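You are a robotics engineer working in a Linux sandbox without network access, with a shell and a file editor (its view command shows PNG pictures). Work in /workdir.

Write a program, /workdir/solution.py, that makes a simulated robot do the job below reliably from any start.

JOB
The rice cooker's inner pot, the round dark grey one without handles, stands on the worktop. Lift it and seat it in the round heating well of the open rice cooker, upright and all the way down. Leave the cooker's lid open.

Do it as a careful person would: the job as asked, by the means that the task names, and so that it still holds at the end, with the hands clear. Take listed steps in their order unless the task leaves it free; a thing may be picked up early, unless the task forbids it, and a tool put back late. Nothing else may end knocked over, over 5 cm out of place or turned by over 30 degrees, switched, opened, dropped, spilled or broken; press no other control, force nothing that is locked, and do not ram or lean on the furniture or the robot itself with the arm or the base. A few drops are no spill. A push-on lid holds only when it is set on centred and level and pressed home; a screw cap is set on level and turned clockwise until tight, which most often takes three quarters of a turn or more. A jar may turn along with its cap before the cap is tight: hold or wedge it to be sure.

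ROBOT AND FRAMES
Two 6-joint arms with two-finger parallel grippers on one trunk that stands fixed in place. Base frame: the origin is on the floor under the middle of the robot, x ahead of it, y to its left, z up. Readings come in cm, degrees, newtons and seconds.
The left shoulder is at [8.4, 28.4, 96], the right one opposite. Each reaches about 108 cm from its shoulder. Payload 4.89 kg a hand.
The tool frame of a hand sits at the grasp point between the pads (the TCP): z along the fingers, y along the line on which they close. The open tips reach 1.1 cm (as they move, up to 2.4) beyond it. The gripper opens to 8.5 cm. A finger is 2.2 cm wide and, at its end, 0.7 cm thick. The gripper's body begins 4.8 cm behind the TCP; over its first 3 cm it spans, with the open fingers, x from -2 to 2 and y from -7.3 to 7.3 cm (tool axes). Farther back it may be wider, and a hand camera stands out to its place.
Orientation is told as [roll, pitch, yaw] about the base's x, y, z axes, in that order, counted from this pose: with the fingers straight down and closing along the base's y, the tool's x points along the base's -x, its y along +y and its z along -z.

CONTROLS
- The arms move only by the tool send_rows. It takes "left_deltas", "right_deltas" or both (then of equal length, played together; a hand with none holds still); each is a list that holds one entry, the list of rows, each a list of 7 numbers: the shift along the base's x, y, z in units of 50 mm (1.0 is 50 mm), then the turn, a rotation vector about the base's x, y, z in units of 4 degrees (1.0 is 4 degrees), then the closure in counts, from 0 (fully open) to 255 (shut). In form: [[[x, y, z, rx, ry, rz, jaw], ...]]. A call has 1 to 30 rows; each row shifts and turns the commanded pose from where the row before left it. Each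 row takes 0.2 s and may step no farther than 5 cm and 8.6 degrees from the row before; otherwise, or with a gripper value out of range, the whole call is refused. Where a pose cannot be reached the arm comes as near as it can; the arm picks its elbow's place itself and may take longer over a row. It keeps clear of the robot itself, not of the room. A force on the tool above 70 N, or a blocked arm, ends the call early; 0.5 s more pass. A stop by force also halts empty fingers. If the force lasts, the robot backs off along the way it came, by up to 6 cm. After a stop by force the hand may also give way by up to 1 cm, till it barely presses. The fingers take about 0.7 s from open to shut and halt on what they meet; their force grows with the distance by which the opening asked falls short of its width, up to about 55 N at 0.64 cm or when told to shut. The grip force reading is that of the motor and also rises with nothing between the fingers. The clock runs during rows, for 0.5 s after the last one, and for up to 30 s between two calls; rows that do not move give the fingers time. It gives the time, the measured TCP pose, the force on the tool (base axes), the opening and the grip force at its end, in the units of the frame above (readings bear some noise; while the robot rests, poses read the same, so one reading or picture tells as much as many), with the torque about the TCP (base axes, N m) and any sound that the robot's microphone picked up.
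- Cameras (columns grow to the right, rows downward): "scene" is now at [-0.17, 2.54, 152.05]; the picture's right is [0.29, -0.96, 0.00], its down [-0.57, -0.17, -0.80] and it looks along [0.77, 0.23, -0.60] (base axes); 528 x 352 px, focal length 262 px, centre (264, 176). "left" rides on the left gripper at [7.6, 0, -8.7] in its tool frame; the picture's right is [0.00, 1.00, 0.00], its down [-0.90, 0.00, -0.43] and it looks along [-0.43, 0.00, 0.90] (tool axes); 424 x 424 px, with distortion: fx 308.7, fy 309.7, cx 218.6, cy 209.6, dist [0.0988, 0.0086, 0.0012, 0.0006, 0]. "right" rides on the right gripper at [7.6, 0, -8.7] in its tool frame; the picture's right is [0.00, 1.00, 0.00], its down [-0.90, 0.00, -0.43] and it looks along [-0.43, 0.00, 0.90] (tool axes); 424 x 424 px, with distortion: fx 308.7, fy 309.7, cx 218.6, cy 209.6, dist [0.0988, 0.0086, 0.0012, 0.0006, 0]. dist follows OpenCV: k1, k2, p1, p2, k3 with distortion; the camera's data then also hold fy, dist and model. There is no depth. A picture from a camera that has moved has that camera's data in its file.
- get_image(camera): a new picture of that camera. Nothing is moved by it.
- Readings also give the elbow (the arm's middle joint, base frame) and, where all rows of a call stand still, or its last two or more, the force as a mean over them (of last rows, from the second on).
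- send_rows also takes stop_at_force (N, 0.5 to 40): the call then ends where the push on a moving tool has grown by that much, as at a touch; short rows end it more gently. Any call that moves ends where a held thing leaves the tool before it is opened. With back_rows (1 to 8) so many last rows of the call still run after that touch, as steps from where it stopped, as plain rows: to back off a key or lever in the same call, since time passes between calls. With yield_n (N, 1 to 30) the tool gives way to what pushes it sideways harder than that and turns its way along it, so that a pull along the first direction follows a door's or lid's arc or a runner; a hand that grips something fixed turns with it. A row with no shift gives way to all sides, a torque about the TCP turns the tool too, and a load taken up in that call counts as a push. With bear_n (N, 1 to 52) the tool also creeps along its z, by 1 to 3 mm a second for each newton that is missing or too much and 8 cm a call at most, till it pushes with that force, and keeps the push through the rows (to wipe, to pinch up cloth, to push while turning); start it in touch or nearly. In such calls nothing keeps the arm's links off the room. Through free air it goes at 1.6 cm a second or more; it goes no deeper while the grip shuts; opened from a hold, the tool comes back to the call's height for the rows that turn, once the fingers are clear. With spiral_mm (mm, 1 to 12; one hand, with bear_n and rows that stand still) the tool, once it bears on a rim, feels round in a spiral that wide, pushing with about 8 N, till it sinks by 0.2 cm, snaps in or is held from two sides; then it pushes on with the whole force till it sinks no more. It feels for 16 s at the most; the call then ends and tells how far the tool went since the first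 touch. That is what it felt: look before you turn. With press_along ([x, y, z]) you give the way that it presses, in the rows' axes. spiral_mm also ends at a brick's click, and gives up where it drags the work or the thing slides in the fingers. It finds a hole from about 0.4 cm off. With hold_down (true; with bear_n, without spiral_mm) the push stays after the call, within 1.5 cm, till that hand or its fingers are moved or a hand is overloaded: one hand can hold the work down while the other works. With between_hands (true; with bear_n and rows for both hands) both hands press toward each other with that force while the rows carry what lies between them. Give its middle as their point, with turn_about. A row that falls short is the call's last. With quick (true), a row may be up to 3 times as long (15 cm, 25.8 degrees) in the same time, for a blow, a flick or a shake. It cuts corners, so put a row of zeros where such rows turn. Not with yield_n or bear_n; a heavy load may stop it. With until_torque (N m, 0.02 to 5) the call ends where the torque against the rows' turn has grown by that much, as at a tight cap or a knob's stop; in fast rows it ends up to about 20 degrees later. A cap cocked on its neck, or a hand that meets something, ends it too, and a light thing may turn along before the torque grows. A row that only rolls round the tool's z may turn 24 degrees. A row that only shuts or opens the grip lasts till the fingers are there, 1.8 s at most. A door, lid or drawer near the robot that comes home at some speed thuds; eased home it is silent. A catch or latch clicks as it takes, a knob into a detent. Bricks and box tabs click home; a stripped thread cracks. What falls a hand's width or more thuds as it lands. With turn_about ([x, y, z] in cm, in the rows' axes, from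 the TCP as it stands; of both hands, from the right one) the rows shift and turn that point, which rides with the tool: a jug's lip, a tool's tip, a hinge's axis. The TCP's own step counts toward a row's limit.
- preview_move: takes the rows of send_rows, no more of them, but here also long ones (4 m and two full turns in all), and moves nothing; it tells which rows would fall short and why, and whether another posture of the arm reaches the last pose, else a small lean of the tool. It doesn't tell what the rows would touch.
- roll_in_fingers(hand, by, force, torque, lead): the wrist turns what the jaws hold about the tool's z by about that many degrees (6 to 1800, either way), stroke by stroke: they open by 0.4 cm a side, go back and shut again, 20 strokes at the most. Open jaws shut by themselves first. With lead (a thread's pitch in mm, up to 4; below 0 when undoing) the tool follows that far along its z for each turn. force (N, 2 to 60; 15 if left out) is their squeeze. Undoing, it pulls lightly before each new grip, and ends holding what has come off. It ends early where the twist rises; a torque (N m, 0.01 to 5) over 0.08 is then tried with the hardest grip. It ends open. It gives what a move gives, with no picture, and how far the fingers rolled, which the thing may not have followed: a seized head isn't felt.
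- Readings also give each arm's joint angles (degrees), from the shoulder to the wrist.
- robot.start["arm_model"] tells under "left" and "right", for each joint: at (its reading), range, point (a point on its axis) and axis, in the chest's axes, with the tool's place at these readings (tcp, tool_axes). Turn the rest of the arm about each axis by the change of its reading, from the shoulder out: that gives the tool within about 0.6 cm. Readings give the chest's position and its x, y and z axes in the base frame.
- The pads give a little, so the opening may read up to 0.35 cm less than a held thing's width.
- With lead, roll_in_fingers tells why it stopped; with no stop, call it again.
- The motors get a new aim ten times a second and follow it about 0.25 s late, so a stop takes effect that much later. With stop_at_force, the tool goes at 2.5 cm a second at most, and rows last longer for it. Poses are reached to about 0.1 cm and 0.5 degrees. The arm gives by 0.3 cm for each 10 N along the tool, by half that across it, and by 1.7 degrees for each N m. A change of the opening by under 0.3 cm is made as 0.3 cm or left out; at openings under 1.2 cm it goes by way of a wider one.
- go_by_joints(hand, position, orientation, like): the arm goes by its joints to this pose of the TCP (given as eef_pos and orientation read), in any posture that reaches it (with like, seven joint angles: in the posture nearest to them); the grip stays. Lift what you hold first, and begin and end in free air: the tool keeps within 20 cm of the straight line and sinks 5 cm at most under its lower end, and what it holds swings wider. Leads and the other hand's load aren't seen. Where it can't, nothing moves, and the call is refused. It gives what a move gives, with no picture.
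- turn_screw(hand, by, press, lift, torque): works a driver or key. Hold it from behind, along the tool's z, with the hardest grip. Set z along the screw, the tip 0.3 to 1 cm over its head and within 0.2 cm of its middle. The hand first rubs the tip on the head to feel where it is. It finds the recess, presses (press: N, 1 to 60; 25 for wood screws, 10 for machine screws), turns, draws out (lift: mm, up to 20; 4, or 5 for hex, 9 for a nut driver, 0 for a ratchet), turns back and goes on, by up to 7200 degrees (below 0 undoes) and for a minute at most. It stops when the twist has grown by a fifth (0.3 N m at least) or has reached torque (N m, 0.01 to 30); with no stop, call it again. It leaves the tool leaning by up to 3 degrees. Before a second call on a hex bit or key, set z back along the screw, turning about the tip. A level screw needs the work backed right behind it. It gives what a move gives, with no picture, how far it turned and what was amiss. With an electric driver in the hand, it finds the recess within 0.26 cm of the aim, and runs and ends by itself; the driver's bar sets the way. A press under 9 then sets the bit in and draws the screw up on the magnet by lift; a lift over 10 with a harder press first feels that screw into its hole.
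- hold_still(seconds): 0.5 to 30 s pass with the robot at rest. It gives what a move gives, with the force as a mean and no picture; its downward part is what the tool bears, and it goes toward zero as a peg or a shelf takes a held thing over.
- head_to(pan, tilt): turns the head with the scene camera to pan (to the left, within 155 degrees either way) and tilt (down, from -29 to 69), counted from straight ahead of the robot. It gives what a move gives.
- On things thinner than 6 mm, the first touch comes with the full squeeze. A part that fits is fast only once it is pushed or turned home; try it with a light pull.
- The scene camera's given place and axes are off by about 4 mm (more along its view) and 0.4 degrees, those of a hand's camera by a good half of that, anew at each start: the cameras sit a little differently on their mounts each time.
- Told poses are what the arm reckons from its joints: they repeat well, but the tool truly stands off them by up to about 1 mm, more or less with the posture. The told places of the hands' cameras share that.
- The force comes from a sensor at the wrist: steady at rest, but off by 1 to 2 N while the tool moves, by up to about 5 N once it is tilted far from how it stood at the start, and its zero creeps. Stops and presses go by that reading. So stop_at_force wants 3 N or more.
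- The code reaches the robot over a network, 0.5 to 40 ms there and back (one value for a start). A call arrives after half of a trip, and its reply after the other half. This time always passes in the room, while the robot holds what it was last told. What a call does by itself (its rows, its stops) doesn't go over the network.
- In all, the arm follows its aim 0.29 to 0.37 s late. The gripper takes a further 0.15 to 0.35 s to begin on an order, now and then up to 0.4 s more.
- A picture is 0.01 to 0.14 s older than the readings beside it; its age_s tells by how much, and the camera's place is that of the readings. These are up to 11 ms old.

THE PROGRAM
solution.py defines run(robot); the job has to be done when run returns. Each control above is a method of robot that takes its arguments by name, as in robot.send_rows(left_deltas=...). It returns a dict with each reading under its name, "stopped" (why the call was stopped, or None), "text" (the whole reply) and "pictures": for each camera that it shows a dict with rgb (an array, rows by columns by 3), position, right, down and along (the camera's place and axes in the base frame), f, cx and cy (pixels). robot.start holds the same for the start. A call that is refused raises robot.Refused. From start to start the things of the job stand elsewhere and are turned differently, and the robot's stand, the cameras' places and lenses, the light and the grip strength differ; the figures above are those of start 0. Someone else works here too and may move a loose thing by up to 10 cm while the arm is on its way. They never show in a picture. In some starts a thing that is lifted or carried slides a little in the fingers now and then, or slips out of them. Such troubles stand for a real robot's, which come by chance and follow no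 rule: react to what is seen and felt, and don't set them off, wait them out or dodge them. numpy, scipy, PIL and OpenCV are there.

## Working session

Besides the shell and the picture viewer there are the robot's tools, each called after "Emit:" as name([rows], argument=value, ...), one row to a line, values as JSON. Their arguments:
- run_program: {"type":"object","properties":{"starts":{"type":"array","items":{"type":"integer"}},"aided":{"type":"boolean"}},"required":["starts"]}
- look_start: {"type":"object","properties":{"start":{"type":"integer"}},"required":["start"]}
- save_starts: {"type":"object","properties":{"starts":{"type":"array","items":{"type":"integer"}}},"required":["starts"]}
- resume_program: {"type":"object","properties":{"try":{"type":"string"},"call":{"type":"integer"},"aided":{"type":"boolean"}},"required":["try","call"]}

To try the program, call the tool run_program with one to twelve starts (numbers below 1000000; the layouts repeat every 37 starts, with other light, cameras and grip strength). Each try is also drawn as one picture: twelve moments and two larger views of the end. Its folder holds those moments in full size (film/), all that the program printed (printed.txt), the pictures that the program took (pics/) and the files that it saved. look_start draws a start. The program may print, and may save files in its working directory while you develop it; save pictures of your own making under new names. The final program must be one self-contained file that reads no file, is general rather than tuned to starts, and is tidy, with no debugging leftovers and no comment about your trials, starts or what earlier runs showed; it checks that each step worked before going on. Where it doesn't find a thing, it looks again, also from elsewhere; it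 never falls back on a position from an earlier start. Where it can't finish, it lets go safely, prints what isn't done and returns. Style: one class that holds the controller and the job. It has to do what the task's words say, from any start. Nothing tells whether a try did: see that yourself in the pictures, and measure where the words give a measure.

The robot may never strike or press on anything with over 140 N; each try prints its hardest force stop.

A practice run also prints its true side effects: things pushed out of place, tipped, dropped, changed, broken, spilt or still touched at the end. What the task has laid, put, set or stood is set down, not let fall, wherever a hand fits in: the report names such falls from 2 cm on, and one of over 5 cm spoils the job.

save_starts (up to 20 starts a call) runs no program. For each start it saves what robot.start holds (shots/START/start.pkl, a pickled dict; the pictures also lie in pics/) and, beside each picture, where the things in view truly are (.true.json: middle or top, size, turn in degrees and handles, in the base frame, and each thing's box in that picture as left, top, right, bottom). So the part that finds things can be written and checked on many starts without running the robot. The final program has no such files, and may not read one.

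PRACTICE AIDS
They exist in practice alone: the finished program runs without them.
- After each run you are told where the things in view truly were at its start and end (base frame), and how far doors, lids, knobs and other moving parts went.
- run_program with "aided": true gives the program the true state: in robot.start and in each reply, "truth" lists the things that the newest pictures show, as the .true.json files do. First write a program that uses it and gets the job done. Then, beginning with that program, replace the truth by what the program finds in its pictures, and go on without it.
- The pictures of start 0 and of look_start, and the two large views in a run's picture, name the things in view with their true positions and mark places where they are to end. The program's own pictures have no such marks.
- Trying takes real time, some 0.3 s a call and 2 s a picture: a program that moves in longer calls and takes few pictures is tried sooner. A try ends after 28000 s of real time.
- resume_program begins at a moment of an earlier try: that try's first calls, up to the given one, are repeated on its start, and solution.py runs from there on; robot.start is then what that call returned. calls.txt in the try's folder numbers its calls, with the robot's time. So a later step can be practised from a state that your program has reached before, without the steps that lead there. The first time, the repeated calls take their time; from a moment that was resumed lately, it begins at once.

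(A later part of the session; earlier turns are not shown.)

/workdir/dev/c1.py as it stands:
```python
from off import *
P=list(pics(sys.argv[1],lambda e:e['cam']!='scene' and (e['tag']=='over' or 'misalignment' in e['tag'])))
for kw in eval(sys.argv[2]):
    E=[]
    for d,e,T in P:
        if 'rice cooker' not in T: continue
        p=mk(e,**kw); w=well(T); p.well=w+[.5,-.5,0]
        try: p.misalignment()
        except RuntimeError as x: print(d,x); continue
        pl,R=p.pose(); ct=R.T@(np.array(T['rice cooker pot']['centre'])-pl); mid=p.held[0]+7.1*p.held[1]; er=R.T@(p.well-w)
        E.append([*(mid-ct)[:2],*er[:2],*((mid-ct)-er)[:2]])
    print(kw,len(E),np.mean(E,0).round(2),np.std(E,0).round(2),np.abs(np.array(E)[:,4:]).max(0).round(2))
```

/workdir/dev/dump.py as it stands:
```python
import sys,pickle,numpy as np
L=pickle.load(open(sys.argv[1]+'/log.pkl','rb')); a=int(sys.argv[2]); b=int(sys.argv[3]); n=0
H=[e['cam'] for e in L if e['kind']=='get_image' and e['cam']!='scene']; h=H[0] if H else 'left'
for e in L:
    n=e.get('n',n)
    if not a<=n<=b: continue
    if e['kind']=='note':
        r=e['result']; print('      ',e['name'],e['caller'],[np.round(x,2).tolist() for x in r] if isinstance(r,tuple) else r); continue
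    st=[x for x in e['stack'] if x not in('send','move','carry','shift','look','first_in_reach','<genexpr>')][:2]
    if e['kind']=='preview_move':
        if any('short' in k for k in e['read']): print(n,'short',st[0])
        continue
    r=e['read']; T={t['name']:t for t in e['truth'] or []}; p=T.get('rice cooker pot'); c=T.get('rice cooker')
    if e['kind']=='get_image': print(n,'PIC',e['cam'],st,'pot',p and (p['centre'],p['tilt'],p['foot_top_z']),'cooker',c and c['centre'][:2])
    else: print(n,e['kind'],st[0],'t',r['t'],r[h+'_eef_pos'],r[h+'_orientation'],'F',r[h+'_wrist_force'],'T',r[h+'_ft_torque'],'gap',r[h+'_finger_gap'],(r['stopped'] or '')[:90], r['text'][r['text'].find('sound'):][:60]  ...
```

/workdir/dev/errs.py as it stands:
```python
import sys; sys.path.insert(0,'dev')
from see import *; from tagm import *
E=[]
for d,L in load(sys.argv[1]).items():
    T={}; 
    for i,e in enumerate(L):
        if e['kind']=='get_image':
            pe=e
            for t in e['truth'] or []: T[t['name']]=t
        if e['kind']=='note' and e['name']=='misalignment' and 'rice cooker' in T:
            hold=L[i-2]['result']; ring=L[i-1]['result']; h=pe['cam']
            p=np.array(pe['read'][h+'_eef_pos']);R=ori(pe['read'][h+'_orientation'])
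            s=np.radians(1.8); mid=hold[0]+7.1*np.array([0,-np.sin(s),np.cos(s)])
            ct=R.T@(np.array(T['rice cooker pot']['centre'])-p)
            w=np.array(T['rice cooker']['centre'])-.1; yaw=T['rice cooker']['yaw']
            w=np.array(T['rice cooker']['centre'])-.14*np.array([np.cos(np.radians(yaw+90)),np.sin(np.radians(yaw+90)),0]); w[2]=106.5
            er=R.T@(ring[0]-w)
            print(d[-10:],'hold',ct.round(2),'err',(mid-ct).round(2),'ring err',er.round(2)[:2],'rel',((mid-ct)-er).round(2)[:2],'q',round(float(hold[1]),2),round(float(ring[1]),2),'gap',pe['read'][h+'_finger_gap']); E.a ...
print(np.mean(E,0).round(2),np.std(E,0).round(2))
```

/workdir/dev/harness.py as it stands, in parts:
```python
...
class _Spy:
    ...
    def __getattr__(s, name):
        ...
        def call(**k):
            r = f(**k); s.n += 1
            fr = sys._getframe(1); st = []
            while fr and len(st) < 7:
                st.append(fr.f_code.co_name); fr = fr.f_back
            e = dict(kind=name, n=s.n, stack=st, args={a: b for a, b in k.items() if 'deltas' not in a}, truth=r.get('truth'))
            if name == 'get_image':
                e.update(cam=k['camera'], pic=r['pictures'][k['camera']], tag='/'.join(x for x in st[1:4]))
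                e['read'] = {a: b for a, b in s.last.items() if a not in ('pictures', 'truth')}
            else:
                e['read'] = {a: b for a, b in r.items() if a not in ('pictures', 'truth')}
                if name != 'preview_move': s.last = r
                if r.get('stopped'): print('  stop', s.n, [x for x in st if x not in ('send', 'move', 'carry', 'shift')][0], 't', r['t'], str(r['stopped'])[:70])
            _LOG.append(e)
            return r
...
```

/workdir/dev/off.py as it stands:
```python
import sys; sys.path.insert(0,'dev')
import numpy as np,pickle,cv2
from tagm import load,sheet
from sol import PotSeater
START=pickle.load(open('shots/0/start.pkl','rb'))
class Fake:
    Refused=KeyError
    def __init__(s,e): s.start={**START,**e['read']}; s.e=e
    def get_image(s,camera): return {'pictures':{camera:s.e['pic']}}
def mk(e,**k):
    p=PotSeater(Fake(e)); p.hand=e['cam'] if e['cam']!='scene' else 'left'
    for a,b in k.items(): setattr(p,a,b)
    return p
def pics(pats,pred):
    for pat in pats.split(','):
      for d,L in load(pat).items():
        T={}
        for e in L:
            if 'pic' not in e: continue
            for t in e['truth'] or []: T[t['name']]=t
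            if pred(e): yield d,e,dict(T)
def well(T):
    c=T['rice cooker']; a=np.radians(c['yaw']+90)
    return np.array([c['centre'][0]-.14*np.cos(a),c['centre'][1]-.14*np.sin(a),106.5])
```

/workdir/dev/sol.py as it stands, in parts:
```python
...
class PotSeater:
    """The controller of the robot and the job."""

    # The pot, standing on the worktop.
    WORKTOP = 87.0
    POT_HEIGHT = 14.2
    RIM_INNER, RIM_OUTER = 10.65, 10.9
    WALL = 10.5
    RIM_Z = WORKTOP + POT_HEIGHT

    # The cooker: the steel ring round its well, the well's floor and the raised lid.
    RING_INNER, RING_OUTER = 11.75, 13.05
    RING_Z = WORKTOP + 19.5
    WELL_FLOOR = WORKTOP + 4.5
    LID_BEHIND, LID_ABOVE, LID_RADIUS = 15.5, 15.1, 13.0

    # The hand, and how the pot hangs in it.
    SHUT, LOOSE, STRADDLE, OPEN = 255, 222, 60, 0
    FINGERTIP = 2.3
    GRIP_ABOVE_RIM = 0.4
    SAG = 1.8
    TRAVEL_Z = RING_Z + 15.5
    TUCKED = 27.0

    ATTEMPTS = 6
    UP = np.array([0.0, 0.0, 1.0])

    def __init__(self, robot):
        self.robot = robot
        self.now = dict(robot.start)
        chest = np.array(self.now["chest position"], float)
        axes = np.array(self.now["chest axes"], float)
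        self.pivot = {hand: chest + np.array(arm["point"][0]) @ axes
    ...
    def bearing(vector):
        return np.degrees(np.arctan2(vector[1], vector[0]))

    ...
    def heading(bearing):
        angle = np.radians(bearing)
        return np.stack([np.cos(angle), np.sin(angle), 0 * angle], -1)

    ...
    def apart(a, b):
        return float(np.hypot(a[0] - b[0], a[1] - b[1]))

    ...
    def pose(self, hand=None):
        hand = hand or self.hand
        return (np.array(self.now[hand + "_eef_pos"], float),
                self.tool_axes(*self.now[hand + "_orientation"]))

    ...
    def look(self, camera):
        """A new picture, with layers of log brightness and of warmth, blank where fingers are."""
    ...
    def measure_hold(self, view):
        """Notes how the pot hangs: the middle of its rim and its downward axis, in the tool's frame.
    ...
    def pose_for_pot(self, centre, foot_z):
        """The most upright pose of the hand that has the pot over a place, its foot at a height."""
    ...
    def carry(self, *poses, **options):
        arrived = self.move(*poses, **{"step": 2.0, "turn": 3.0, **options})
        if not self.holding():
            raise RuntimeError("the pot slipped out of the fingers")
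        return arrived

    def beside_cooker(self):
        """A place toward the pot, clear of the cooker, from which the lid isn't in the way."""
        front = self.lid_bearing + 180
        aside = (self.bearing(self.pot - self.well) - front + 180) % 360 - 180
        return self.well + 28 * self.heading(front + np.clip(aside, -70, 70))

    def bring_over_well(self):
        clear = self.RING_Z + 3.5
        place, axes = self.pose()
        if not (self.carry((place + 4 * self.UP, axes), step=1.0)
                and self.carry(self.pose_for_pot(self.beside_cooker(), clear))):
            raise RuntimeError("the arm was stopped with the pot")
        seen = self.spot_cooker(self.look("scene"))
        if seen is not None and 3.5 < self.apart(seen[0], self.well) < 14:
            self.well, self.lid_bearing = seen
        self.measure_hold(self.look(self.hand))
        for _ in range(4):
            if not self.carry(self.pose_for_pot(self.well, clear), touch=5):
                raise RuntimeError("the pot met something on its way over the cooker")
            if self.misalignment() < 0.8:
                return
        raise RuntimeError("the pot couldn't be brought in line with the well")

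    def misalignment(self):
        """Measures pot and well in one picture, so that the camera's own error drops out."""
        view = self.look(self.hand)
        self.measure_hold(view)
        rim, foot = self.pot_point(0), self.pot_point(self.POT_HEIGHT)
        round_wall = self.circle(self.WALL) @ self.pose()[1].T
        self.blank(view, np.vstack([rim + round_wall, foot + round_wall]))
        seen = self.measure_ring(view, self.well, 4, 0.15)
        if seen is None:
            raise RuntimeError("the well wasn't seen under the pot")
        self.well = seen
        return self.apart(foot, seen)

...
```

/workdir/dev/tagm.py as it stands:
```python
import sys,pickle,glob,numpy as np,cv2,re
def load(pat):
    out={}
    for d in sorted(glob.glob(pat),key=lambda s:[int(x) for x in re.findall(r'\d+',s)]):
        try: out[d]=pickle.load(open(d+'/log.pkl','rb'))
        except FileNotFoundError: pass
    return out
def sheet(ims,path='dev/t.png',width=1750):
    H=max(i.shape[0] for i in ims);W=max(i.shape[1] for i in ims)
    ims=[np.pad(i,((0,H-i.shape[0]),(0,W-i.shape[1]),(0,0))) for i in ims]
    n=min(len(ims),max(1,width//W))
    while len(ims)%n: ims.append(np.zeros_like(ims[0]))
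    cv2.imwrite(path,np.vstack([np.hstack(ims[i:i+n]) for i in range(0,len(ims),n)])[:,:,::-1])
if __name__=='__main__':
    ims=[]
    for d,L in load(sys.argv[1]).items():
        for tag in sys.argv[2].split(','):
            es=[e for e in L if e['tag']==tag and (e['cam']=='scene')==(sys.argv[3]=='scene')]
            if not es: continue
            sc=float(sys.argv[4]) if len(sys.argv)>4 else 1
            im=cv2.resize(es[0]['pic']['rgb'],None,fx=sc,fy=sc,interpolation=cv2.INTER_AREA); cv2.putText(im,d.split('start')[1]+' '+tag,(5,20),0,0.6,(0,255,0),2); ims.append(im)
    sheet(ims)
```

Emit:
run_program(starts=[4,11,13,14,15,16,17,18,19,20,21,22], aided=true)

```text
start 4: the program ran to its end; ended at 71 s after 64 calls; force stops 0; side effects: none; picture: runs/011_start4/film.png
truly, at the start (base frame, cm): rice cooker pot middle [51.1, -53.9, 94.1], turned 41.0 degrees
truly, at the end (base frame, cm): rice cooker pot middle [93.2, -34.0, 98.6], turned 51.0 degrees
truly, parts that move: rice cooker stop key slides from 0 (shut) to 3 (open) mm: -0 at the start, -0 to -0 on the way, -0 at the end; rice cooker cook key slides from 0 (shut) to 3 (open) mm: -0 at the start, -0 to -0 on the way, -0 at the end; rice cooker lid turns from 0 (shut) to 92 (open) degrees: 91.5 at the start, 91.5 to 91.5 on the way, 91.5 at the end
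  stop 54 lower_into_well t 59.8 stopped in row 6 (right hand): the force on the tool changed by as muc
Done: the pot is seated in the well and the lid is open.

start 11: the program ran to its end; ended at 72 s after 56 calls; force stops 0; side effects: none; picture: runs/011_start11/film.png
truly, at the start (base frame, cm): rice cooker pot middle [75.8, 6.3, 94.1], turned 1.0 degrees; rice cooker cook key middle [77.8, 33.3, 100.7], slid to -0.0 (shut 0.0, open 0.3)
truly, at the end (base frame, cm): rice cooker pot middle [89.8, 41.9, 98.6], turned 25.0 degrees; rice cooker well top [90.0, 42.0, 91.5], turned -45.0 degrees
truly, parts that move: rice cooker cook key slides from 0 (shut) to 3 (open) mm: -0 at the start, -0 to -0 on the way, -0 at the end; rice cooker lid turns from 0 (shut) to 92 (open) degrees: 91.5 at the start, 91.5 to 91.6 on the way, 91.6 at the end; rice cooker stop key slides from 0 (shut) to 3 (open) mm: -0 at the start, -0 to -0 on the way, -0 at the end
  stop 48 lower_into_well t 60.7 stopped in row 5 (left hand): the force on the tool changed by as much
Done: the pot is seated in the well and the lid is open.

start 13: the program ran to its end; ended at 73 s after 55 calls; force stops 0; side effects: none; picture: runs/011_start13/film.png
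truly, at the start (base frame, cm): rice cooker pot middle [72.6, 2.2, 94.1], turned 180.0 degrees; rice cooker middle [85.1, 42.1, 97.0], turned -45.0 degrees; rice cooker lid middle [96.1, 53.0, 121.6], turned to 91.5 degrees (shut 0.0, open 92.0)
truly, at the end (base frame, cm): rice cooker pot middle [84.9, 42.0, 98.6], turned -149.0 degrees; rice cooker well top [85.0, 42.0, 91.5], turned -45.0 degrees
truly, parts that move: rice cooker lid turns from 0 (shut) to 92 (open) degrees: 91.5 at the start, 91.5 to 91.5 on the way, 91.5 at the end; rice cooker cook key slides from 0 (shut) to 3 (open) mm: -0 at the start, -0 to -0 on the way, -0 at the end; rice cooker stop key slides from 0 (shut) to 3 (open) mm: -0 at the start, -0 to -0 on the way, -0 at the end
  stop 47 lower_into_well t 60.8 stopped in row 6 (left hand): the force on the tool changed by as much
Done: the pot is seated in the well and the lid is open.

start 14: the program ran to its end; ended at 71 s after 55 calls; force stops 0; side effects: none; picture: runs/011_start14/film.png
truly, at the start (base frame, cm): rice cooker pot middle [74.7, -2.5, 94.1], turned 96.0 degrees; rice cooker cook key middle [72.8, 38.3, 100.7], slid to -0.0 (shut 0.0, open 0.3); rice cooker stop key middle [76.4, 34.8, 100.7], slid to -0.0 (shut 0.0, open 0.3); rice cooker middle [85.1, 47.1, 97.0], turned -45.0 degrees
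truly, at the end (base frame, cm): rice cooker pot middle [85.1, 47.0, 98.6], turned 140.0 degrees; rice cooker well top [85.0, 47.0, 91.5], turned -45.0 degrees; rice cooker cook key middle [72.8, 38.3, 100.7], slid to -0.0 (shut 0.0, open 0.3)
truly, parts that move: rice cooker cook key slides from 0 (shut) to 3 (open) mm: -0 at the start, -0 to -0 on the way, -0 at the end; rice cooker stop key slides from 0 (shut) to 3 (open) mm: -0 at the start, -0 to -0 on the way, -0 at the end; rice cooker lid turns from 0 (shut) to 92 (open) degrees: 91.5 at the start, 91.5 to 91.5 on the way, 91.5 at the end
  stop 47 lower_into_well t 59.5 stopped in row 6 (left hand): the force on the tool changed by as much
Done: the pot is seated in the well and the lid is open.

start 15: the program ran to its end; ended at 88 s after 67 calls; force stops 0; side effects: none; picture: runs/011_start15/film.png
truly, at the start (base frame, cm): rice cooker pot middle [74.6, 1.0, 94.1], turned 98.0 degrees; rice cooker cook key middle [72.8, 28.3, 100.7], slid to -0.0 (shut 0.0, open 0.3); rice cooker stop key middle [76.4, 24.8, 100.7], slid to -0.0 (shut 0.0, open 0.3); rice cooker middle [85.1, 37.1, 97.0], turned -45.0 degrees; rice cooker lid middle [96.1, 48.0, 121.6], turned to 91.5 degrees (shut 0.0, open 92.0)
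truly, at the end (base frame, cm): rice cooker pot middle [85.0, 36.8, 98.6], turned 132.0 degrees; rice cooker well top [85.0, 37.0, 91.5], turned -45.0 degrees
truly, parts that move: rice cooker cook key slides from 0 (shut) to 3 (open) mm: -0 at the start, -0 to -0 on the way, -0 at the end; rice cooker stop key slides from 0 (shut) to 3 (open) mm: -0 at the start, -0 to -0 on the way, -0 at the end; rice cooker lid turns from 0 (shut) to 92 (open) degrees: 91.5 at the start, 91.5 to 91.5 on the way, 91.5 at the end
  stop 18 straddle_wall t 22.0 stopped in row 15 (left hand): the force on the tool changed by as muc
  stop 59 lower_into_well t 74.9 stopped in row 7 (left hand): the force on the tool changed by as much
Done: the pot is seated in the well and the lid is open.

start 16: the program ran to its end; ended at 87 s after 67 calls; force stops 0; side effects: none; picture: runs/011_start16/film.png
truly, at the start (base frame, cm): rice cooker pot middle [71.9, 6.1, 94.1], turned 60.0 degrees; rice cooker cook key middle [72.8, 33.3, 100.7], slid to -0.0 (shut 0.0, open 0.3); rice cooker stop key middle [76.4, 29.8, 100.7], slid to -0.0 (shut 0.0, open 0.3)
truly, at the end (base frame, cm): rice cooker pot middle [85.1, 42.3, 98.6], turned 74.0 degrees; rice cooker well top [85.0, 42.0, 91.5], turned -45.0 degrees
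truly, parts that move: rice cooker cook key slides from 0 (shut) to 3 (open) mm: -0 at the start, -0 to -0 on the way, -0 at the end; rice cooker stop key slides from 0 (shut) to 3 (open) mm: -0 at the start, -0 to -0 on the way, -0 at the end; rice cooker lid turns from 0 (shut) to 92 (open) degrees: 91.5 at the start, 91.5 to 91.5 on the way, 91.5 at the end
  stop 59 lower_into_well t 75.0 stopped in row 7 (left hand): the force on the tool changed by as much
Done: the pot is seated in the well and the lid is open.

start 17: the program ran to its end; ended at 81 s after 67 calls; force stops 0; side effects: none; picture: runs/011_start17/film.png
truly, at the start (base frame, cm): rice cooker pot middle [73.9, 13.4, 94.1], turned 22.0 degrees; rice cooker cook key middle [72.8, 43.3, 100.7], slid to -0.0 (shut 0.0, open 0.3); rice cooker middle [85.1, 52.1, 97.0], turned -45.0 degrees; rice cooker lid middle [96.1, 63.0, 121.6], turned to 91.5 degrees (shut 0.0, open 92.0)
truly, at the end (base frame, cm): rice cooker pot middle [85.0, 52.1, 98.6], turned 52.0 degrees; rice cooker well top [85.0, 52.0, 91.5], turned -45.0 degrees; rice cooker cook key middle [72.8, 43.3, 100.7], slid to -0.0 (shut 0.0, open 0.3)
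truly, parts that move: rice cooker cook key slides from 0 (shut) to 3 (open) mm: -0 at the start, -0 to -0 on the way, -0 at the end; rice cooker lid turns from 0 (shut) to 92 (open) degrees: 91.5 at the start, 91.5 to 91.5 on the way, 91.5 at the end; rice cooker stop key slides from 0 (shut) to 3 (open) mm: -0 at the start, -0 to -0 on the way, -0 at the end
  stop 18 straddle_wall t 20.7 stopped in row 15 (left hand): the force on the tool changed by as muc
  stop 59 lower_into_well t 70.6 stopped in row 5 (left hand): the force on the tool changed by as much
Done: the pot is seated in the well and the lid is open.

start 18: the program ran to its end; ended at 219 s after 163 calls; force stops 0; side effects: none; picture: runs/011_start18/film.png
truly, at the start (base frame, cm): rice cooker pot middle [71.8, 7.0, 94.1], turned 58.0 degrees; rice cooker middle [85.1, 47.1, 97.0], turned -45.0 degrees; rice cooker lid middle [96.1, 58.0, 121.6], turned to 91.5 degrees (shut 0.0, open 92.0)
truly, at the end (base frame, cm): rice cooker pot middle [84.9, 46.7, 98.6], turned 78.0 degrees; rice cooker well top [85.0, 47.0, 91.5], turned -45.0 degrees; rice cooker cook key middle [72.8, 38.3, 100.7], slid to -0.0 (shut 0.0, open 0.3)
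truly, parts that move: rice cooker lid turns from 0 (shut) to 92 (open) degrees: 91.5 at the start, 91.5 to 91.5 on the way, 91.5 at the end; rice cooker cook key slides from 0 (shut) to 3 (open) mm: -0 at the start, -0 to -0 on the way, -0 at the end; rice cooker stop key slides from 0 (shut) to 3 (open) mm: -0 at the start, -0 to -0 on the way, -0 at the end
Setback: the well wasn't seen under the pot
  stop 36 put_back t 51.0 stopped in row 11 (left hand): the force on the tool changed by as muc
Setback: the well wasn't seen under the pot
  stop 72 put_back t 99.9 stopped in row 11 (left hand): the force on the tool changed by as muc
Setback: the well wasn't seen under the pot
  stop 108 put_back t 148.8 stopped in row 11 (left hand): the force on the tool changed by as muc
  stop 155 lower_into_well t 207.3 stopped in row 6 (left hand): the force on the tool changed by as much
Done: the pot is seated in the well and the lid is open.

start 19: the program ran to its end; ended at 70 s after 55 calls; force stops 0; side effects: none; picture: runs/011_start19/film.png
truly, at the start (base frame, cm): rice cooker pot middle [70.1, -0.6, 94.1], turned 72.0 degrees; rice cooker cook key middle [72.8, 38.3, 100.7], slid to -0.0 (shut 0.0, open 0.3); rice cooker stop key middle [76.4, 34.8, 100.7], slid to -0.0 (shut 0.0, open 0.3)
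truly, at the end (base frame, cm): rice cooker pot middle [85.0, 46.7, 98.6], turned 108.0 degrees; rice cooker well top [85.0, 47.0, 91.5], turned -45.0 degrees; rice cooker cook key middle [72.8, 38.3, 100.7], slid to -0.0 (shut 0.0, open 0.3)
truly, parts that move: rice cooker cook key slides from 0 (shut) to 3 (open) mm: -0 at the start, -0 to -0 on the way, -0 at the end; rice cooker stop key slides from 0 (shut) to 3 (open) mm: -0 at the start, -0 to -0 on the way, -0 at the end; rice cooker lid turns from 0 (shut) to 92 (open) degrees: 91.5 at the start, 91.5 to 91.5 on the way, 91.5 at the end
  stop 47 lower_into_well t 59.0 stopped in row 7 (left hand): the force on the tool changed by as much
Done: the pot is seated in the well and the lid is open.

start 20: the program ran to its end; ended at 70 s after 55 calls; force stops 0; side effects: none; picture: runs/011_start20/film.png
truly, at the start (base frame, cm): rice cooker pot middle [73.8, 1.5, 94.1], turned 98.0 degrees; rice cooker cook key middle [72.8, 28.3, 100.7], slid to -0.0 (shut 0.0, open 0.3); rice cooker stop key middle [76.4, 24.8, 100.7], slid to -0.0 (shut 0.0, open 0.3); rice cooker middle [85.1, 37.1, 97.0], turned -45.0 degrees
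truly, at the end (base frame, cm): rice cooker pot middle [84.7, 36.9, 98.6], turned 131.0 degrees; rice cooker well top [85.0, 37.0, 91.5], turned -45.0 degrees
truly, parts that move: rice cooker cook key slides from 0 (shut) to 3 (open) mm: -0 at the start, -0 to -0 on the way, -0 at the end; rice cooker stop key slides from 0 (shut) to 3 (open) mm: -0 at the start, -0 to -0 on the way, -0 at the end; rice cooker lid turns from 0 (shut) to 92 (open) degrees: 91.5 at the start, 91.5 to 91.5 on the way, 91.5 at the end
  stop 47 lower_into_well t 58.6 stopped in row 5 (left hand): the force on the tool changed by as much
Done: the pot is seated in the well and the lid is open.

start 21: the program ran to its end; ended at 99 s after 77 calls; force stops 0; side effects: none; picture: runs/011_start21/film.png
truly, at the start (base frame, cm): rice cooker pot middle [74.6, 13.6, 94.1], turned -83.0 degrees; rice cooker cook key middle [72.8, 38.3, 100.7], slid to -0.0 (shut 0.0, open 0.3); rice cooker stop key middle [76.4, 34.8, 100.7], slid to -0.0 (shut 0.0, open 0.3); rice cooker middle [85.1, 47.1, 97.0], turned -45.0 degrees
truly, at the end (base frame, cm): rice cooker pot middle [84.8, 46.8, 98.6], turned -39.0 degrees; rice cooker well top [85.0, 47.0, 91.5], turned -45.0 degrees; rice cooker cook key middle [72.8, 38.3, 100.7], slid to -0.0 (shut 0.0, open 0.3)
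truly, parts that move: rice cooker cook key slides from 0 (shut) to 3 (open) mm: -0 at the start, -0 to -0 on the way, -0 at the end; rice cooker stop key slides from 0 (shut) to 3 (open) mm: -0 at the start, -0 to -0 on the way, -0 at the end; rice cooker lid turns from 0 (shut) to 92 (open) degrees: 91.5 at the start, 91.5 to 91.6 on the way, 91.6 at the end
  stop 24 bring_over_well t 28.8 stopped in row 10 (left hand): the held thing left the tool; the comma
Setback: the pot slipped out of the fingers
  stop 54 lower_into_well t 72.0 stopped in row 6 (left hand): the force on the tool changed by as much
  stop 69 lower_into_well t 87.1 stopped in row 6 (left hand): the force on the tool changed by as much
Done: the pot is seated in the well and the lid is open.

start 22: the program ran to its end; ended at 72 s after 55 calls; force stops 0; side effects: none; picture: runs/011_start22/film.png
truly, at the start (base frame, cm): rice cooker pot middle [69.4, -0.5, 94.1], turned -178.0 degrees; rice cooker cook key middle [72.8, 38.3, 100.7], slid to -0.0 (shut 0.0, open 0.3); rice cooker stop key middle [76.4, 34.8, 100.7], slid to -0.0 (shut 0.0, open 0.3); rice cooker middle [85.1, 47.1, 97.0], turned -45.0 degrees
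truly, at the end (base frame, cm): rice cooker pot middle [85.0, 46.8, 98.6], turned -131.0 degrees; rice cooker well top [85.0, 47.0, 91.5], turned -45.0 degrees; rice cooker cook key middle [72.8, 38.3, 100.7], slid to -0.0 (shut 0.0, open 0.3)
truly, parts that move: rice cooker cook key slides from 0 (shut) to 3 (open) mm: -0 at the start, -0 to -0 on the way, -0 at the end; rice cooker stop key slides from 0 (shut) to 3 (open) mm: -0 at the start, -0 to -0 on the way, -0 at the end; rice cooker lid turns from 0 (shut) to 92 (open) degrees: 91.5 at the start, 91.5 to 91.5 on the way, 91.5 at the end
  stop 47 lower_into_well t 60.5 stopped in row 7 (left hand): the force on the tool changed by as much
Done: the pot is seated in the well and the lid is open.
```

```bash
cd /workdir; python3 dev/dump.py runs/011_start21 19 72 | cut -c1-210; python3 dev/dump.py runs/011_start18 6 30 | grep -A3 PIC| cut -c1-200; python3 dev/errs.py 'runs/011_*'; cat > dev/show.py <<'E'
import sys; sys.path.insert(0,'dev')
from tagm import *
ims=[]
for spec in sys.argv[2:]:
    d,ns=spec.split(':'); L=pickle.load(open('runs/'+d+'/log.pkl','rb')); ns=[int(x) for x in ns.split(',')]
    for e in L:
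        if 'pic' in e and e['n'] in ns:
            im=cv2.resize(e['pic']['rgb'],None,fx=float(sys.argv[1]),fy=float(sys.argv[1]),interpolation=cv2.INTER_CUBIC); cv2.putText(im,f"{d.split('start')[1]} {e['n']}",(5,20),0,0.6,(0,255,0),2); ims.append(im)
sheet(ims)
E
python3 dev/show.py 2 011_start18:29,65
```

```text
19 PIC left ['straddle_wall', 'take_pot'] pot ([74.6, 13.6, 94.1], 0, [87.0, 101.2]) cooker [85.1, 47.1]
       fit measure_rim [[74.36, 13.68, 101.2], 1.0]
20 send_rows set_jaw t 24.9 [64.65, 17.67, 101.58] [0.6, -0.2, -112.5] F [0.6, 1.1, 1.0] T [-0.23, -0.01, 0.11] gap 0.61  
21 PIC left ['take_pot', 'run'] pot ([74.5, 13.5, 94.1], 0, [87.0, 101.2]) cooker [85.1, 47.1]
       fit measure_hold [[-0.08, 10.49, 0.73], 1.0]
22 send_rows bring_over_well t 26.4 [64.62, 17.73, 105.54] [0.0, -0.1, -112.6] F [0.8, 0.0, -4.1] T [0.14, 0.44, -0.02] gap 0.61  
24 send_rows bring_over_well t 28.8 [66.45, 22.15, 121.44] [0.2, 0.0, -108.1] F [0.6, -0.5, 0.1] T [0.06, 0.09, -0.01] gap 0.0 stopped in row 10 (left hand): the held thing left the tool; the commanded pose is 
25 send_rows set_jaw t 31.1 [66.45, 22.17, 121.45] [0.2, 0.0, -108.1] F [0.7, -0.5, -0.1] T [0.06, 0.1, -0.01] gap 1.08  
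26 send_rows let_go t 33.0 [66.41, 22.14, 127.41] [0.2, 0.0, -108.1] F [0.3, 0.6, -0.5] T [-0.09, 0.05, -0.01] gap 1.08  
28 send_rows view_from_above t 37.0 [74.15, 46.19, 121.97] [-0.3, 0.1, 3.3] F [0.2, -0.1, -0.1] T [0.01, 0.02, -0.01] gap 8.53  
29 PIC left ['view_from_above', 'close_look'] pot ([63.4, 22.0, 94.1], 0, [87.0, 101.2]) cooker [85.1, 47.1]
       fit measure_ring [[85.04, 46.76, 106.5], 0.73]
       pot_in_well inspect_well False
31 send_rows view_from_above t 39.4 [62.23, 18.6, 118.24] [0.6, -0.3, -22.3] F [0.7, 0.2, 0.0] T [-0.04, 0.11, -0.01] gap 8.53  
32 PIC left ['view_from_above', 'close_look'] pot ([63.4, 22.0, 94.1], 0, [87.0, 101.2]) cooker [85.1, 47.1]
       fit measure_rim [[63.28, 21.64, 101.2], 0.81]
34 send_rows straddle_wall t 42.9 [53.45, 25.11, 108.75] [-0.2, 0.2, -109.7] F [0.8, 0.1, 0.2] T [-0.02, 0.11, 0.0] gap 6.52  
35 PIC left ['straddle_wall', 'take_pot'] pot ([63.4, 22.0, 94.1], 0, [87.0, 101.2]) cooker [85.1, 47.1]
       fit measure_rim [[63.12, 22.08, 101.2], 1.0]
37 send_rows straddle_wall t 46.6 [53.12, 25.54, 101.55] [0.0, -0.2, -109.2] F [0.6, 0.0, 0.4] T [-0.02, 0.09, 0.01] gap 6.52  
38 PIC left ['straddle_wall', 'take_pot'] pot ([63.4, 22.0, 94.1], 0, [87.0, 101.2]) cooker [85.1, 47.1]
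       fit measure_rim [[63.16, 22.04, 101.2], 1.0]
39 send_rows set_jaw t 49.6 [53.13, 25.53, 101.65] [0.4, -0.2, -109.4] F [0.5, -0.5, 3.0] T [-0.12, -0.16, -0.13] gap 0.4  
40 PIC left ['take_pot', 'run'] pot ([63.5, 23.3, 94.1], 0, [87.0, 101.2]) cooker [85.1, 47.1]
       fit measure_hold [[1.44, 10.37, 0.73], 1.0]
41 send_rows bring_over_well t 51.2 [53.09, 25.61, 105.57] [-0.2, -0.3, -109.2] F [0.7, 0.0, -3.5] T [0.07, 0.44, 0.0] gap 0.4  
43 send_rows bring_over_well t 54.0 [56.46, 26.99, 124.93] [0.2, -0.1, -105.0] F [0.4, 0.5, -3.6] T [-0.04, 0.41, -0.01] gap 0.36  
44 PIC scene ['bring_over_well', 'run'] pot ([66.9, 25.8, 117.1], 2, [109.6, 124.5]) cooker None
       spot_cooker bring_over_well [[85.0, 48.0, 106.5], 50.0]
45 PIC left ['bring_over_well', 'run'] pot ([66.9, 25.8, 117.1], 2, [109.6, 124.6]) cooker None
       fit measure_hold [[1.72, 10.33, 0.73], 1.0]
47 send_rows bring_over_well t 65.2 [75.35, 44.36, 124.86] [-0.1, 0.3, -86.4] F [0.0, 0.0, -3.5] T [-0.09, 0.34, -0.01] gap 0.29  
48 PIC left ['misalignment', 'g'] pot ([85.5, 46.5, 116.5], 2, [108.9, 124.2]) cooker [85.1, 47.1]
       fit measure_hold [[1.92, 10.29, 0.73], 1.0]
       fit measure_ring [[84.72, 46.8, 106.5], 0.73]
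       misalignment bring_over_well 0.3521906905869886
49 hold_still steady_force t 66.6 [75.34, 44.36, 124.86] [-0.1, 0.3, -86.4] F [0.0, 0.0, -3.6] T [-0.08, 0.35, 0.0] gap 0.29  
51 send_rows lower_into_well t 68.3 [75.03, 44.28, 122.44] [-0.1, 0.3, -86.4] F [0.4, -0.5, -3.1] T [-0.01, 0.41, 0.01] gap 0.29  
52 hold_still steady_force t 69.7 [75.03, 44.27, 122.42] [-0.1, 0.3, -86.4] F [0.5, -0.3, -2.9] T [-0.05, 0.42, 0.0] gap 0.29  
54 send_rows lower_into_well t 72.0 [74.85, 44.38, 119.55] [0.4, -0.3, -86.7] F [1.0, 0.7, -2.5] T [-0.08, 0.44, 0.05] gap 0.29 stopped in row 6 (left hand): the force on the tool changed by as much as was aske
55 hold_still steady_force t 73.3 [74.9, 44.34, 119.6] [0.3, -0.2, -86.7] F [-1.4, 1.6, -0.8] T [0.0, 0.45, 0.05] gap 0.29  
57 send_rows lower_into_well t 74.2 [74.87, 44.45, 119.36] [-0.2, -0.2, -86.6] F [0.6, -0.1, -3.2] T [0.05, 0.39, 0.04] gap 0.29  
58 hold_still steady_force t 75.6 [74.85, 44.46, 119.35] [-0.1, -0.2, -86.5] F [0.6, -0.1, -3.3] T [-0.01, 0.42, 0.01] gap 0.29  
60 send_rows lower_into_well t 77.5 [74.9, 44.48, 116.42] [-0.1, -0.3, -86.5] F [0.4, -0.4, -2.9] T [-0.02, 0.4, 0.0] gap 0.29  
61 hold_still steady_force t 78.8 [74.9, 44.48, 116.42] [-0.1, -0.3, -86.5] F [0.3, -0.7, -2.8] T [0.01, 0.39, 0.0] gap 0.29  
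63 send_rows lower_into_well t 80.8 [74.76, 44.49, 113.41] [0.2, 0.1, -86.1] F [0.8, -0.1, -3.3] T [-0.09, 0.47, 0.01] gap 0.29  
64 hold_still steady_force t 82.1 [74.75, 44.49, 113.41] [0.1, 0.1, -86.1] F [0.7, -0.2, -3.1] T [-0.05, 0.45, -0.01] gap 0.29  
66 send_rows lower_into_well t 84.0 [74.9, 44.42, 110.45] [0.0, 0.0, -86.6] F [0.7, -0.3, -3.4] T [-0.05, 0.44, 0.0] gap 0.29  
67 hold_still steady_force t 85.4 [74.9, 44.42, 110.46] [0.0, 0.0, -86.6] F [0.7, -0.1, -3.1] T [-0.07, 0.45, -0.01] gap 0.29  
69 send_rows lower_into_well t 87.1 [74.82, 44.41, 108.83] [0.0, 0.1, -86.6] F [1.2, 0.3, -0.8] T [-0.05, 0.48, 0.04] gap 0.29 stopped in row 6 (left hand): the force on the tool changed by as much as was asked
70 send_rows set_jaw t 89.4 [74.93, 44.42, 108.91] [0.0, 0.0, -86.1] F [1.5, -0.6, 2.9] T [0.0, 0.14, -0.01] gap 1.08  
71 send_rows let_go t 91.3 [74.9, 44.4, 114.83] [0.0, 0.1, -86.1] F [0.7, -0.1, -0.3] T [0.01, 0.1, -0.01] gap 1.08  
8 PIC left ['view_from_above', 'close_look'] pot ([71.8, 7.0, 94.1], 0, [87.0, 101.2]) cooker [85.1, 47.1]
       fit measure_ring [[85.04, 46.8, 106.5], 0.74]
       pot_in_well inspect_well False
9 send_rows tuck t 11.1 [32.96, 44.43, 120.0] [0.1, -0.1, 4.8] F [-0.1, -0.2, -0.3] T [0.04, 0.0, 0.02] gap 8.53  
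10 PIC scene ['sightings', 'find_pot'] pot ([71.8, 7.0, 94.1], 0, [87.0, 101.2]) cooker None
       spot_pot sightings [ 73.    8.  101.2]
12 send_rows view_from_above t 15.0 [61.42, 13.91, 118.29] [-0.2, 0.1, -26.6] F [-0.4, 0.1, -0.1] T [-0.02, -0.06, 0.01] gap 8.53  
13 PIC left ['view_from_above', 'close_look'] pot ([71.8, 7.0, 94.1], 0, [87.0, 101.2]) cooker None
       fit measure_rim [[71.8, 6.92, 101.2], 0.74]
15 send_rows straddle_wall t 18.7 [62.58, 11.78, 108.66] [-0.2, 0.1, -118.0] F [-0.5, -0.1, 0.4] T [0.03, -0.07, 0.0] gap 6.53  
16 PIC left ['straddle_wall', 'take_pot'] pot ([71.8, 7.0, 94.1], 0, [87.0, 101.2]) cooker [85.1, 47.1]
       fit measure_rim [[71.64, 7.16, 101.2], 1.0]
18 send_rows straddle_wall t 23.3 [62.4, 12.03, 101.59] [0.5, 0.0, -117.9] F [0.2, -0.5, 0.0] T [0.06, 0.04, 0.0] gap 6.53  
19 PIC left ['straddle_wall', 'take_pot'] pot ([71.8, 7.0, 94.1], 0, [87.0, 101.2]) cooker [85.1, 47.1]
       fit measure_rim [[71.6, 7.04, 101.2], 1.0]
20 send_rows set_jaw t 26.2 [62.4, 12.01, 101.58] [0.6, 0.0, -117.8] F [-0.6, 0.0, -0.1] T [0.05, -0.14, 0.07] gap 0.47  
21 PIC left ['take_pot', 'run'] pot ([71.3, 6.1, 94.1], 0, [87.0, 101.2]) cooker [85.1, 47.1]
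       fit measure_hold [[-0.84, 10.49, 0.73], 0.99]
22 send_rows bring_over_well t 27.7 [62.37, 12.07, 105.58] [-0.2, 0.0, -117.9] F [-0.3, -0.4, -3.6] T [0.28, 0.25, -0.02] gap 0.47  
24 send_rows bring_over_well t 30.7 [66.66, 24.06, 124.83] [0.6, -0.3, -107.5] F [-0.3, -0.1, -3.4] T [0.18, 0.31, -0.01] gap 0.47  
25 PIC scene ['bring_over_well', 'run'] pot ([76.4, 19.9, 117.2], 1, [109.8, 124.5]) cooker [85.1, 47.1]
       spot_cooker bring_over_well [[81.0, 47.0, 106.5], 40.0]
26 PIC left ['bring_over_well', 'run'] pot ([76.3, 19.9, 117.2], 1, [109.9, 124.5]) cooker [85.1, 47.1]
       fit measure_hold [[-0.84, 10.49, 0.73], 0.99]
28 send_rows bring_over_well t 40.9 [70.89, 47.21, 124.98] [0.0, 0.5, -85.9] F [-0.3, -0.7, -3.2] T [0.1, 0.29, -0.01] gap 0.47  
29 PIC left ['misalignment', 'g'] pot ([81.3, 47.0, 117.2], 2, [109.7, 124.7]) cooker [85.1, 47.1]
       fit measure_hold [[-1.04, 10.45, 0.73], 1.0]
       fit measure_ring [[77.16, 46.24, 106.5], 0.1]
011_start4 hold [-1.68 10.24  7.74] err [-0.12 -0.17  0.08] ring err [-0.52 -0.24] rel [0.4  0.07] q 1.0 0.94 gap 0.32
11_start11 hold [-0.56 10.48  7.82] err [ 0.16 -0.25  0.  ] ring err [-0.12 -0.28] rel [0.28 0.03] q 1.0 0.84 gap 0.55
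11_start13 hold [ 0.17 10.51  7.77] err [-0.05 -0.12  0.05] ring err [ 0.08 -0.08] rel [-0.13 -0.03] q 0.99 0.81 gap 0.61
11_start14 hold [ 1.54 10.25  7.81] err [-0.02 -0.14  0.02] ring err [-0.26 -0.3 ] rel [0.24 0.16] q 1.0 0.7 gap 0.27
11_start15 hold [ 0.12 10.16  7.86] err [ 0.36  0.03 -0.03] ring err [ 0.11 -0.13] rel [0.25 0.16] q 1.0 0.76 gap 0.29
11_start16 hold [-1.68 10.27  7.77] err [ 0.32 -0.11  0.06] ring err [ 0.16 -0.32] rel [0.17 0.21] q 1.0 0.78 gap 0.27
11_start17 hold [-0.34 10.26  7.66] err [ 0.14 -0.11  0.17] ring err [-0.16 -0.34] rel [0.3  0.23] q 0.99 0.81 gap 0.27
11_start18 hold [-0.15 10.33  7.79] err [ 0.39 -0.09  0.03] ring err [ 0.09 -0.12] rel [0.31 0.02] q 1.0 0.76 gap 0.29
11_start19 hold [-0.42 10.27  7.88] err [ 0.3   0.01 -0.05] ring err [ 0.01 -0.12] rel [0.3  0.13] q 1.0 0.83 gap 0.28
11_start20 hold [ 1.21 10.23  7.82] err [-0.17  0.01  0.01] ring err [-0.24  0.05] rel [ 0.07 -0.05] q 1.0 0.76 gap 0.27
11_start21 hold [ 1.45 10.28  8.35] err [ 0.47 -0.21 -0.52] ring err [-0.18 -0.29] rel [0.65 0.09] q 1.0 0.73 gap 0.29
11_start22 hold [ 1.43 10.23  7.71] err [ 0.21 -0.08  0.11] ring err [ 0.04 -0.08] rel [ 0.17 -0.  ] q 1.0 0.78 gap 0.27
[0.25 0.08] [0.18 0.09]
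```

View /workdir/dev/t.png

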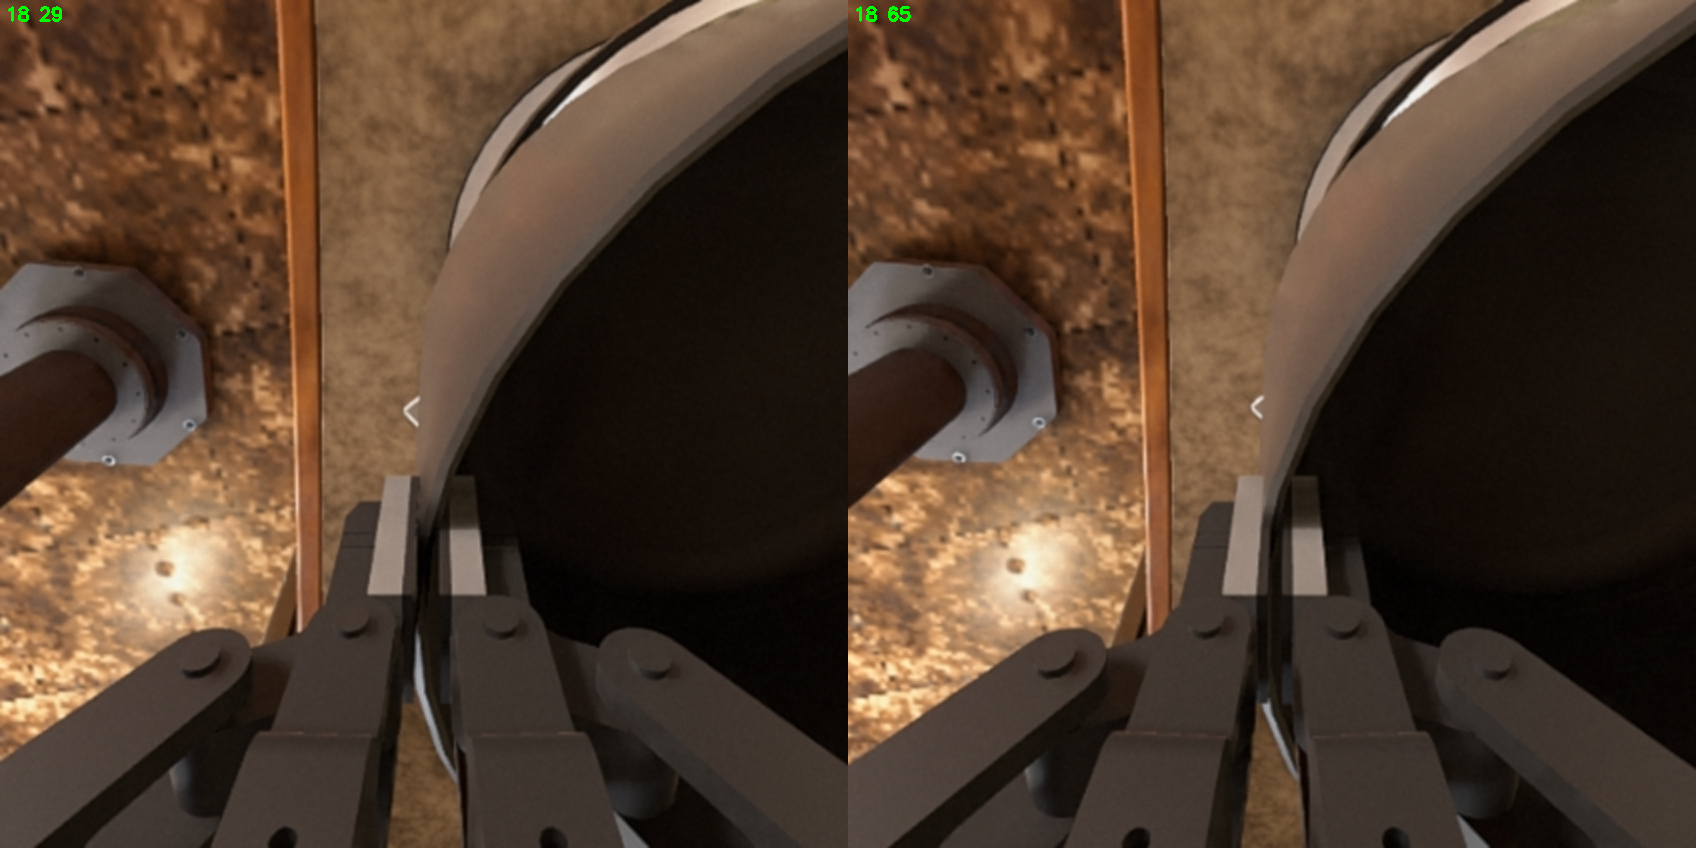

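View /workdir/runs/011_start21/film.png

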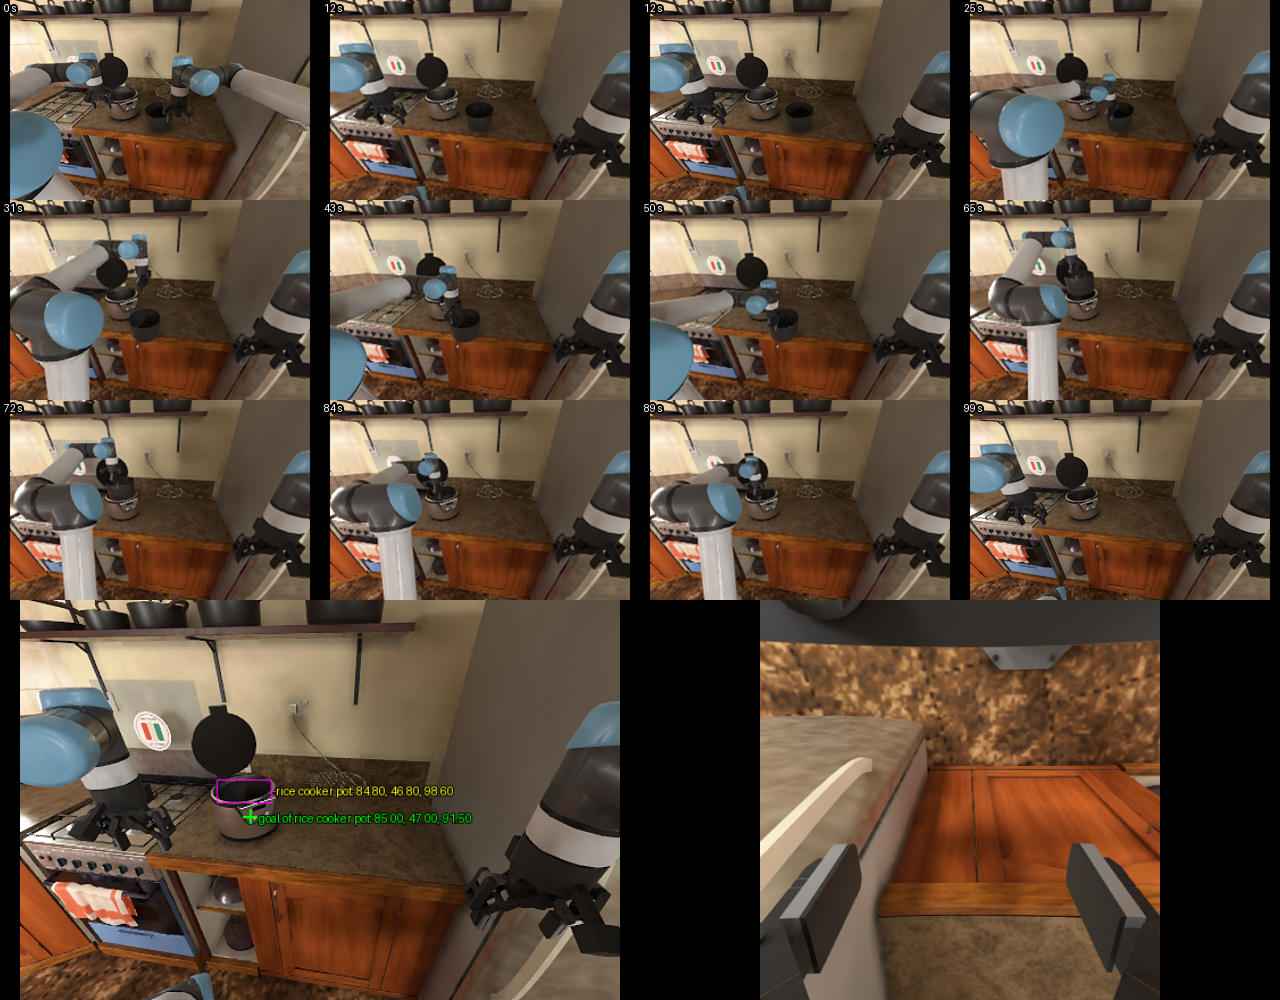

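```bash
cd /workdir; python3 - <<'E'
s=open('dev/sol.py').read()
s=s.replace("RIM_INNER, RIM_OUTER = 10.65, 10.9","RIM_INNER, RIM_OUTER = 10.75, 11.0")
a=s.index("    def beside_cooker"); b=s.index("    def misalignment")
s=s[:a]+'''    def way_to_cooker(self):
        """Places from the pot round the cooker to its front corner, where the lid isn't in the way."""
        front = self.lid_bearing + 180
        aside = (self.bearing(self.pot - self.well) - front + 180) % 360 - 180
        bearings = front + np.linspace(aside, np.copysign(40, aside), 4)
        distances = np.linspace(max(self.apart(self.pot, self.well), self.BESIDE), self.BESIDE, 4)
        return self.well + distances[1:, None] * self.heading(bearings[1:])

    def bring_over_well(self):
        low, clear = self.WORKTOP + 4, self.RING_Z + 3.5
        place, axes = self.pose()
        way = self.way_to_cooker()
        if not (self.carry((place + 4 * self.UP, axes), step=1.0)
                and self.carry(*[self.pose_for_pot(centre, low) for centre in way])
                and self.carry(self.pose_for_pot(way[-1], clear))):
            raise RuntimeError("the arm was stopped with the pot")
        self.measure_hold(self.look(self.hand))
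        for _ in range(4):
            if not self.carry(self.pose_for_pot(self.well, clear), touch=5):
                raise RuntimeError("the pot met something on its way over the cooker")
            if self.misalignment() < 0.8:
                return
        raise RuntimeError("the pot couldn't be brought in line with the well")

'''+s[b:]
s=s.replace("    TUCKED = 27.0\n","    TUCKED = 27.0\n    BESIDE = 29.0\n").replace("self.beside_cooker()","self.way_to_cooker()[-1]")
open('dev/sol.py','w').write(s)
s=open('dev/harness.py').read()
s=s.replace("if r.get('stopped'): print","if r.get('stopped') and not ('lower_into_well' in st and 'changed' in r['stopped']): print")
open('dev/harness.py','w').write(s)
E
python3 dev/c1.py 'runs/009_*,runs/010_*,runs/011_start1[0-79],runs/011_start2*' '[{}]'; cat dev/sol.py dev/harness.py > solution.py
```

```text
{} 33 [-0.07 -0.11 -0.11 -0.19  0.04  0.07] [0.23 0.1  0.21 0.14 0.19 0.09] [0.51 0.25]
```

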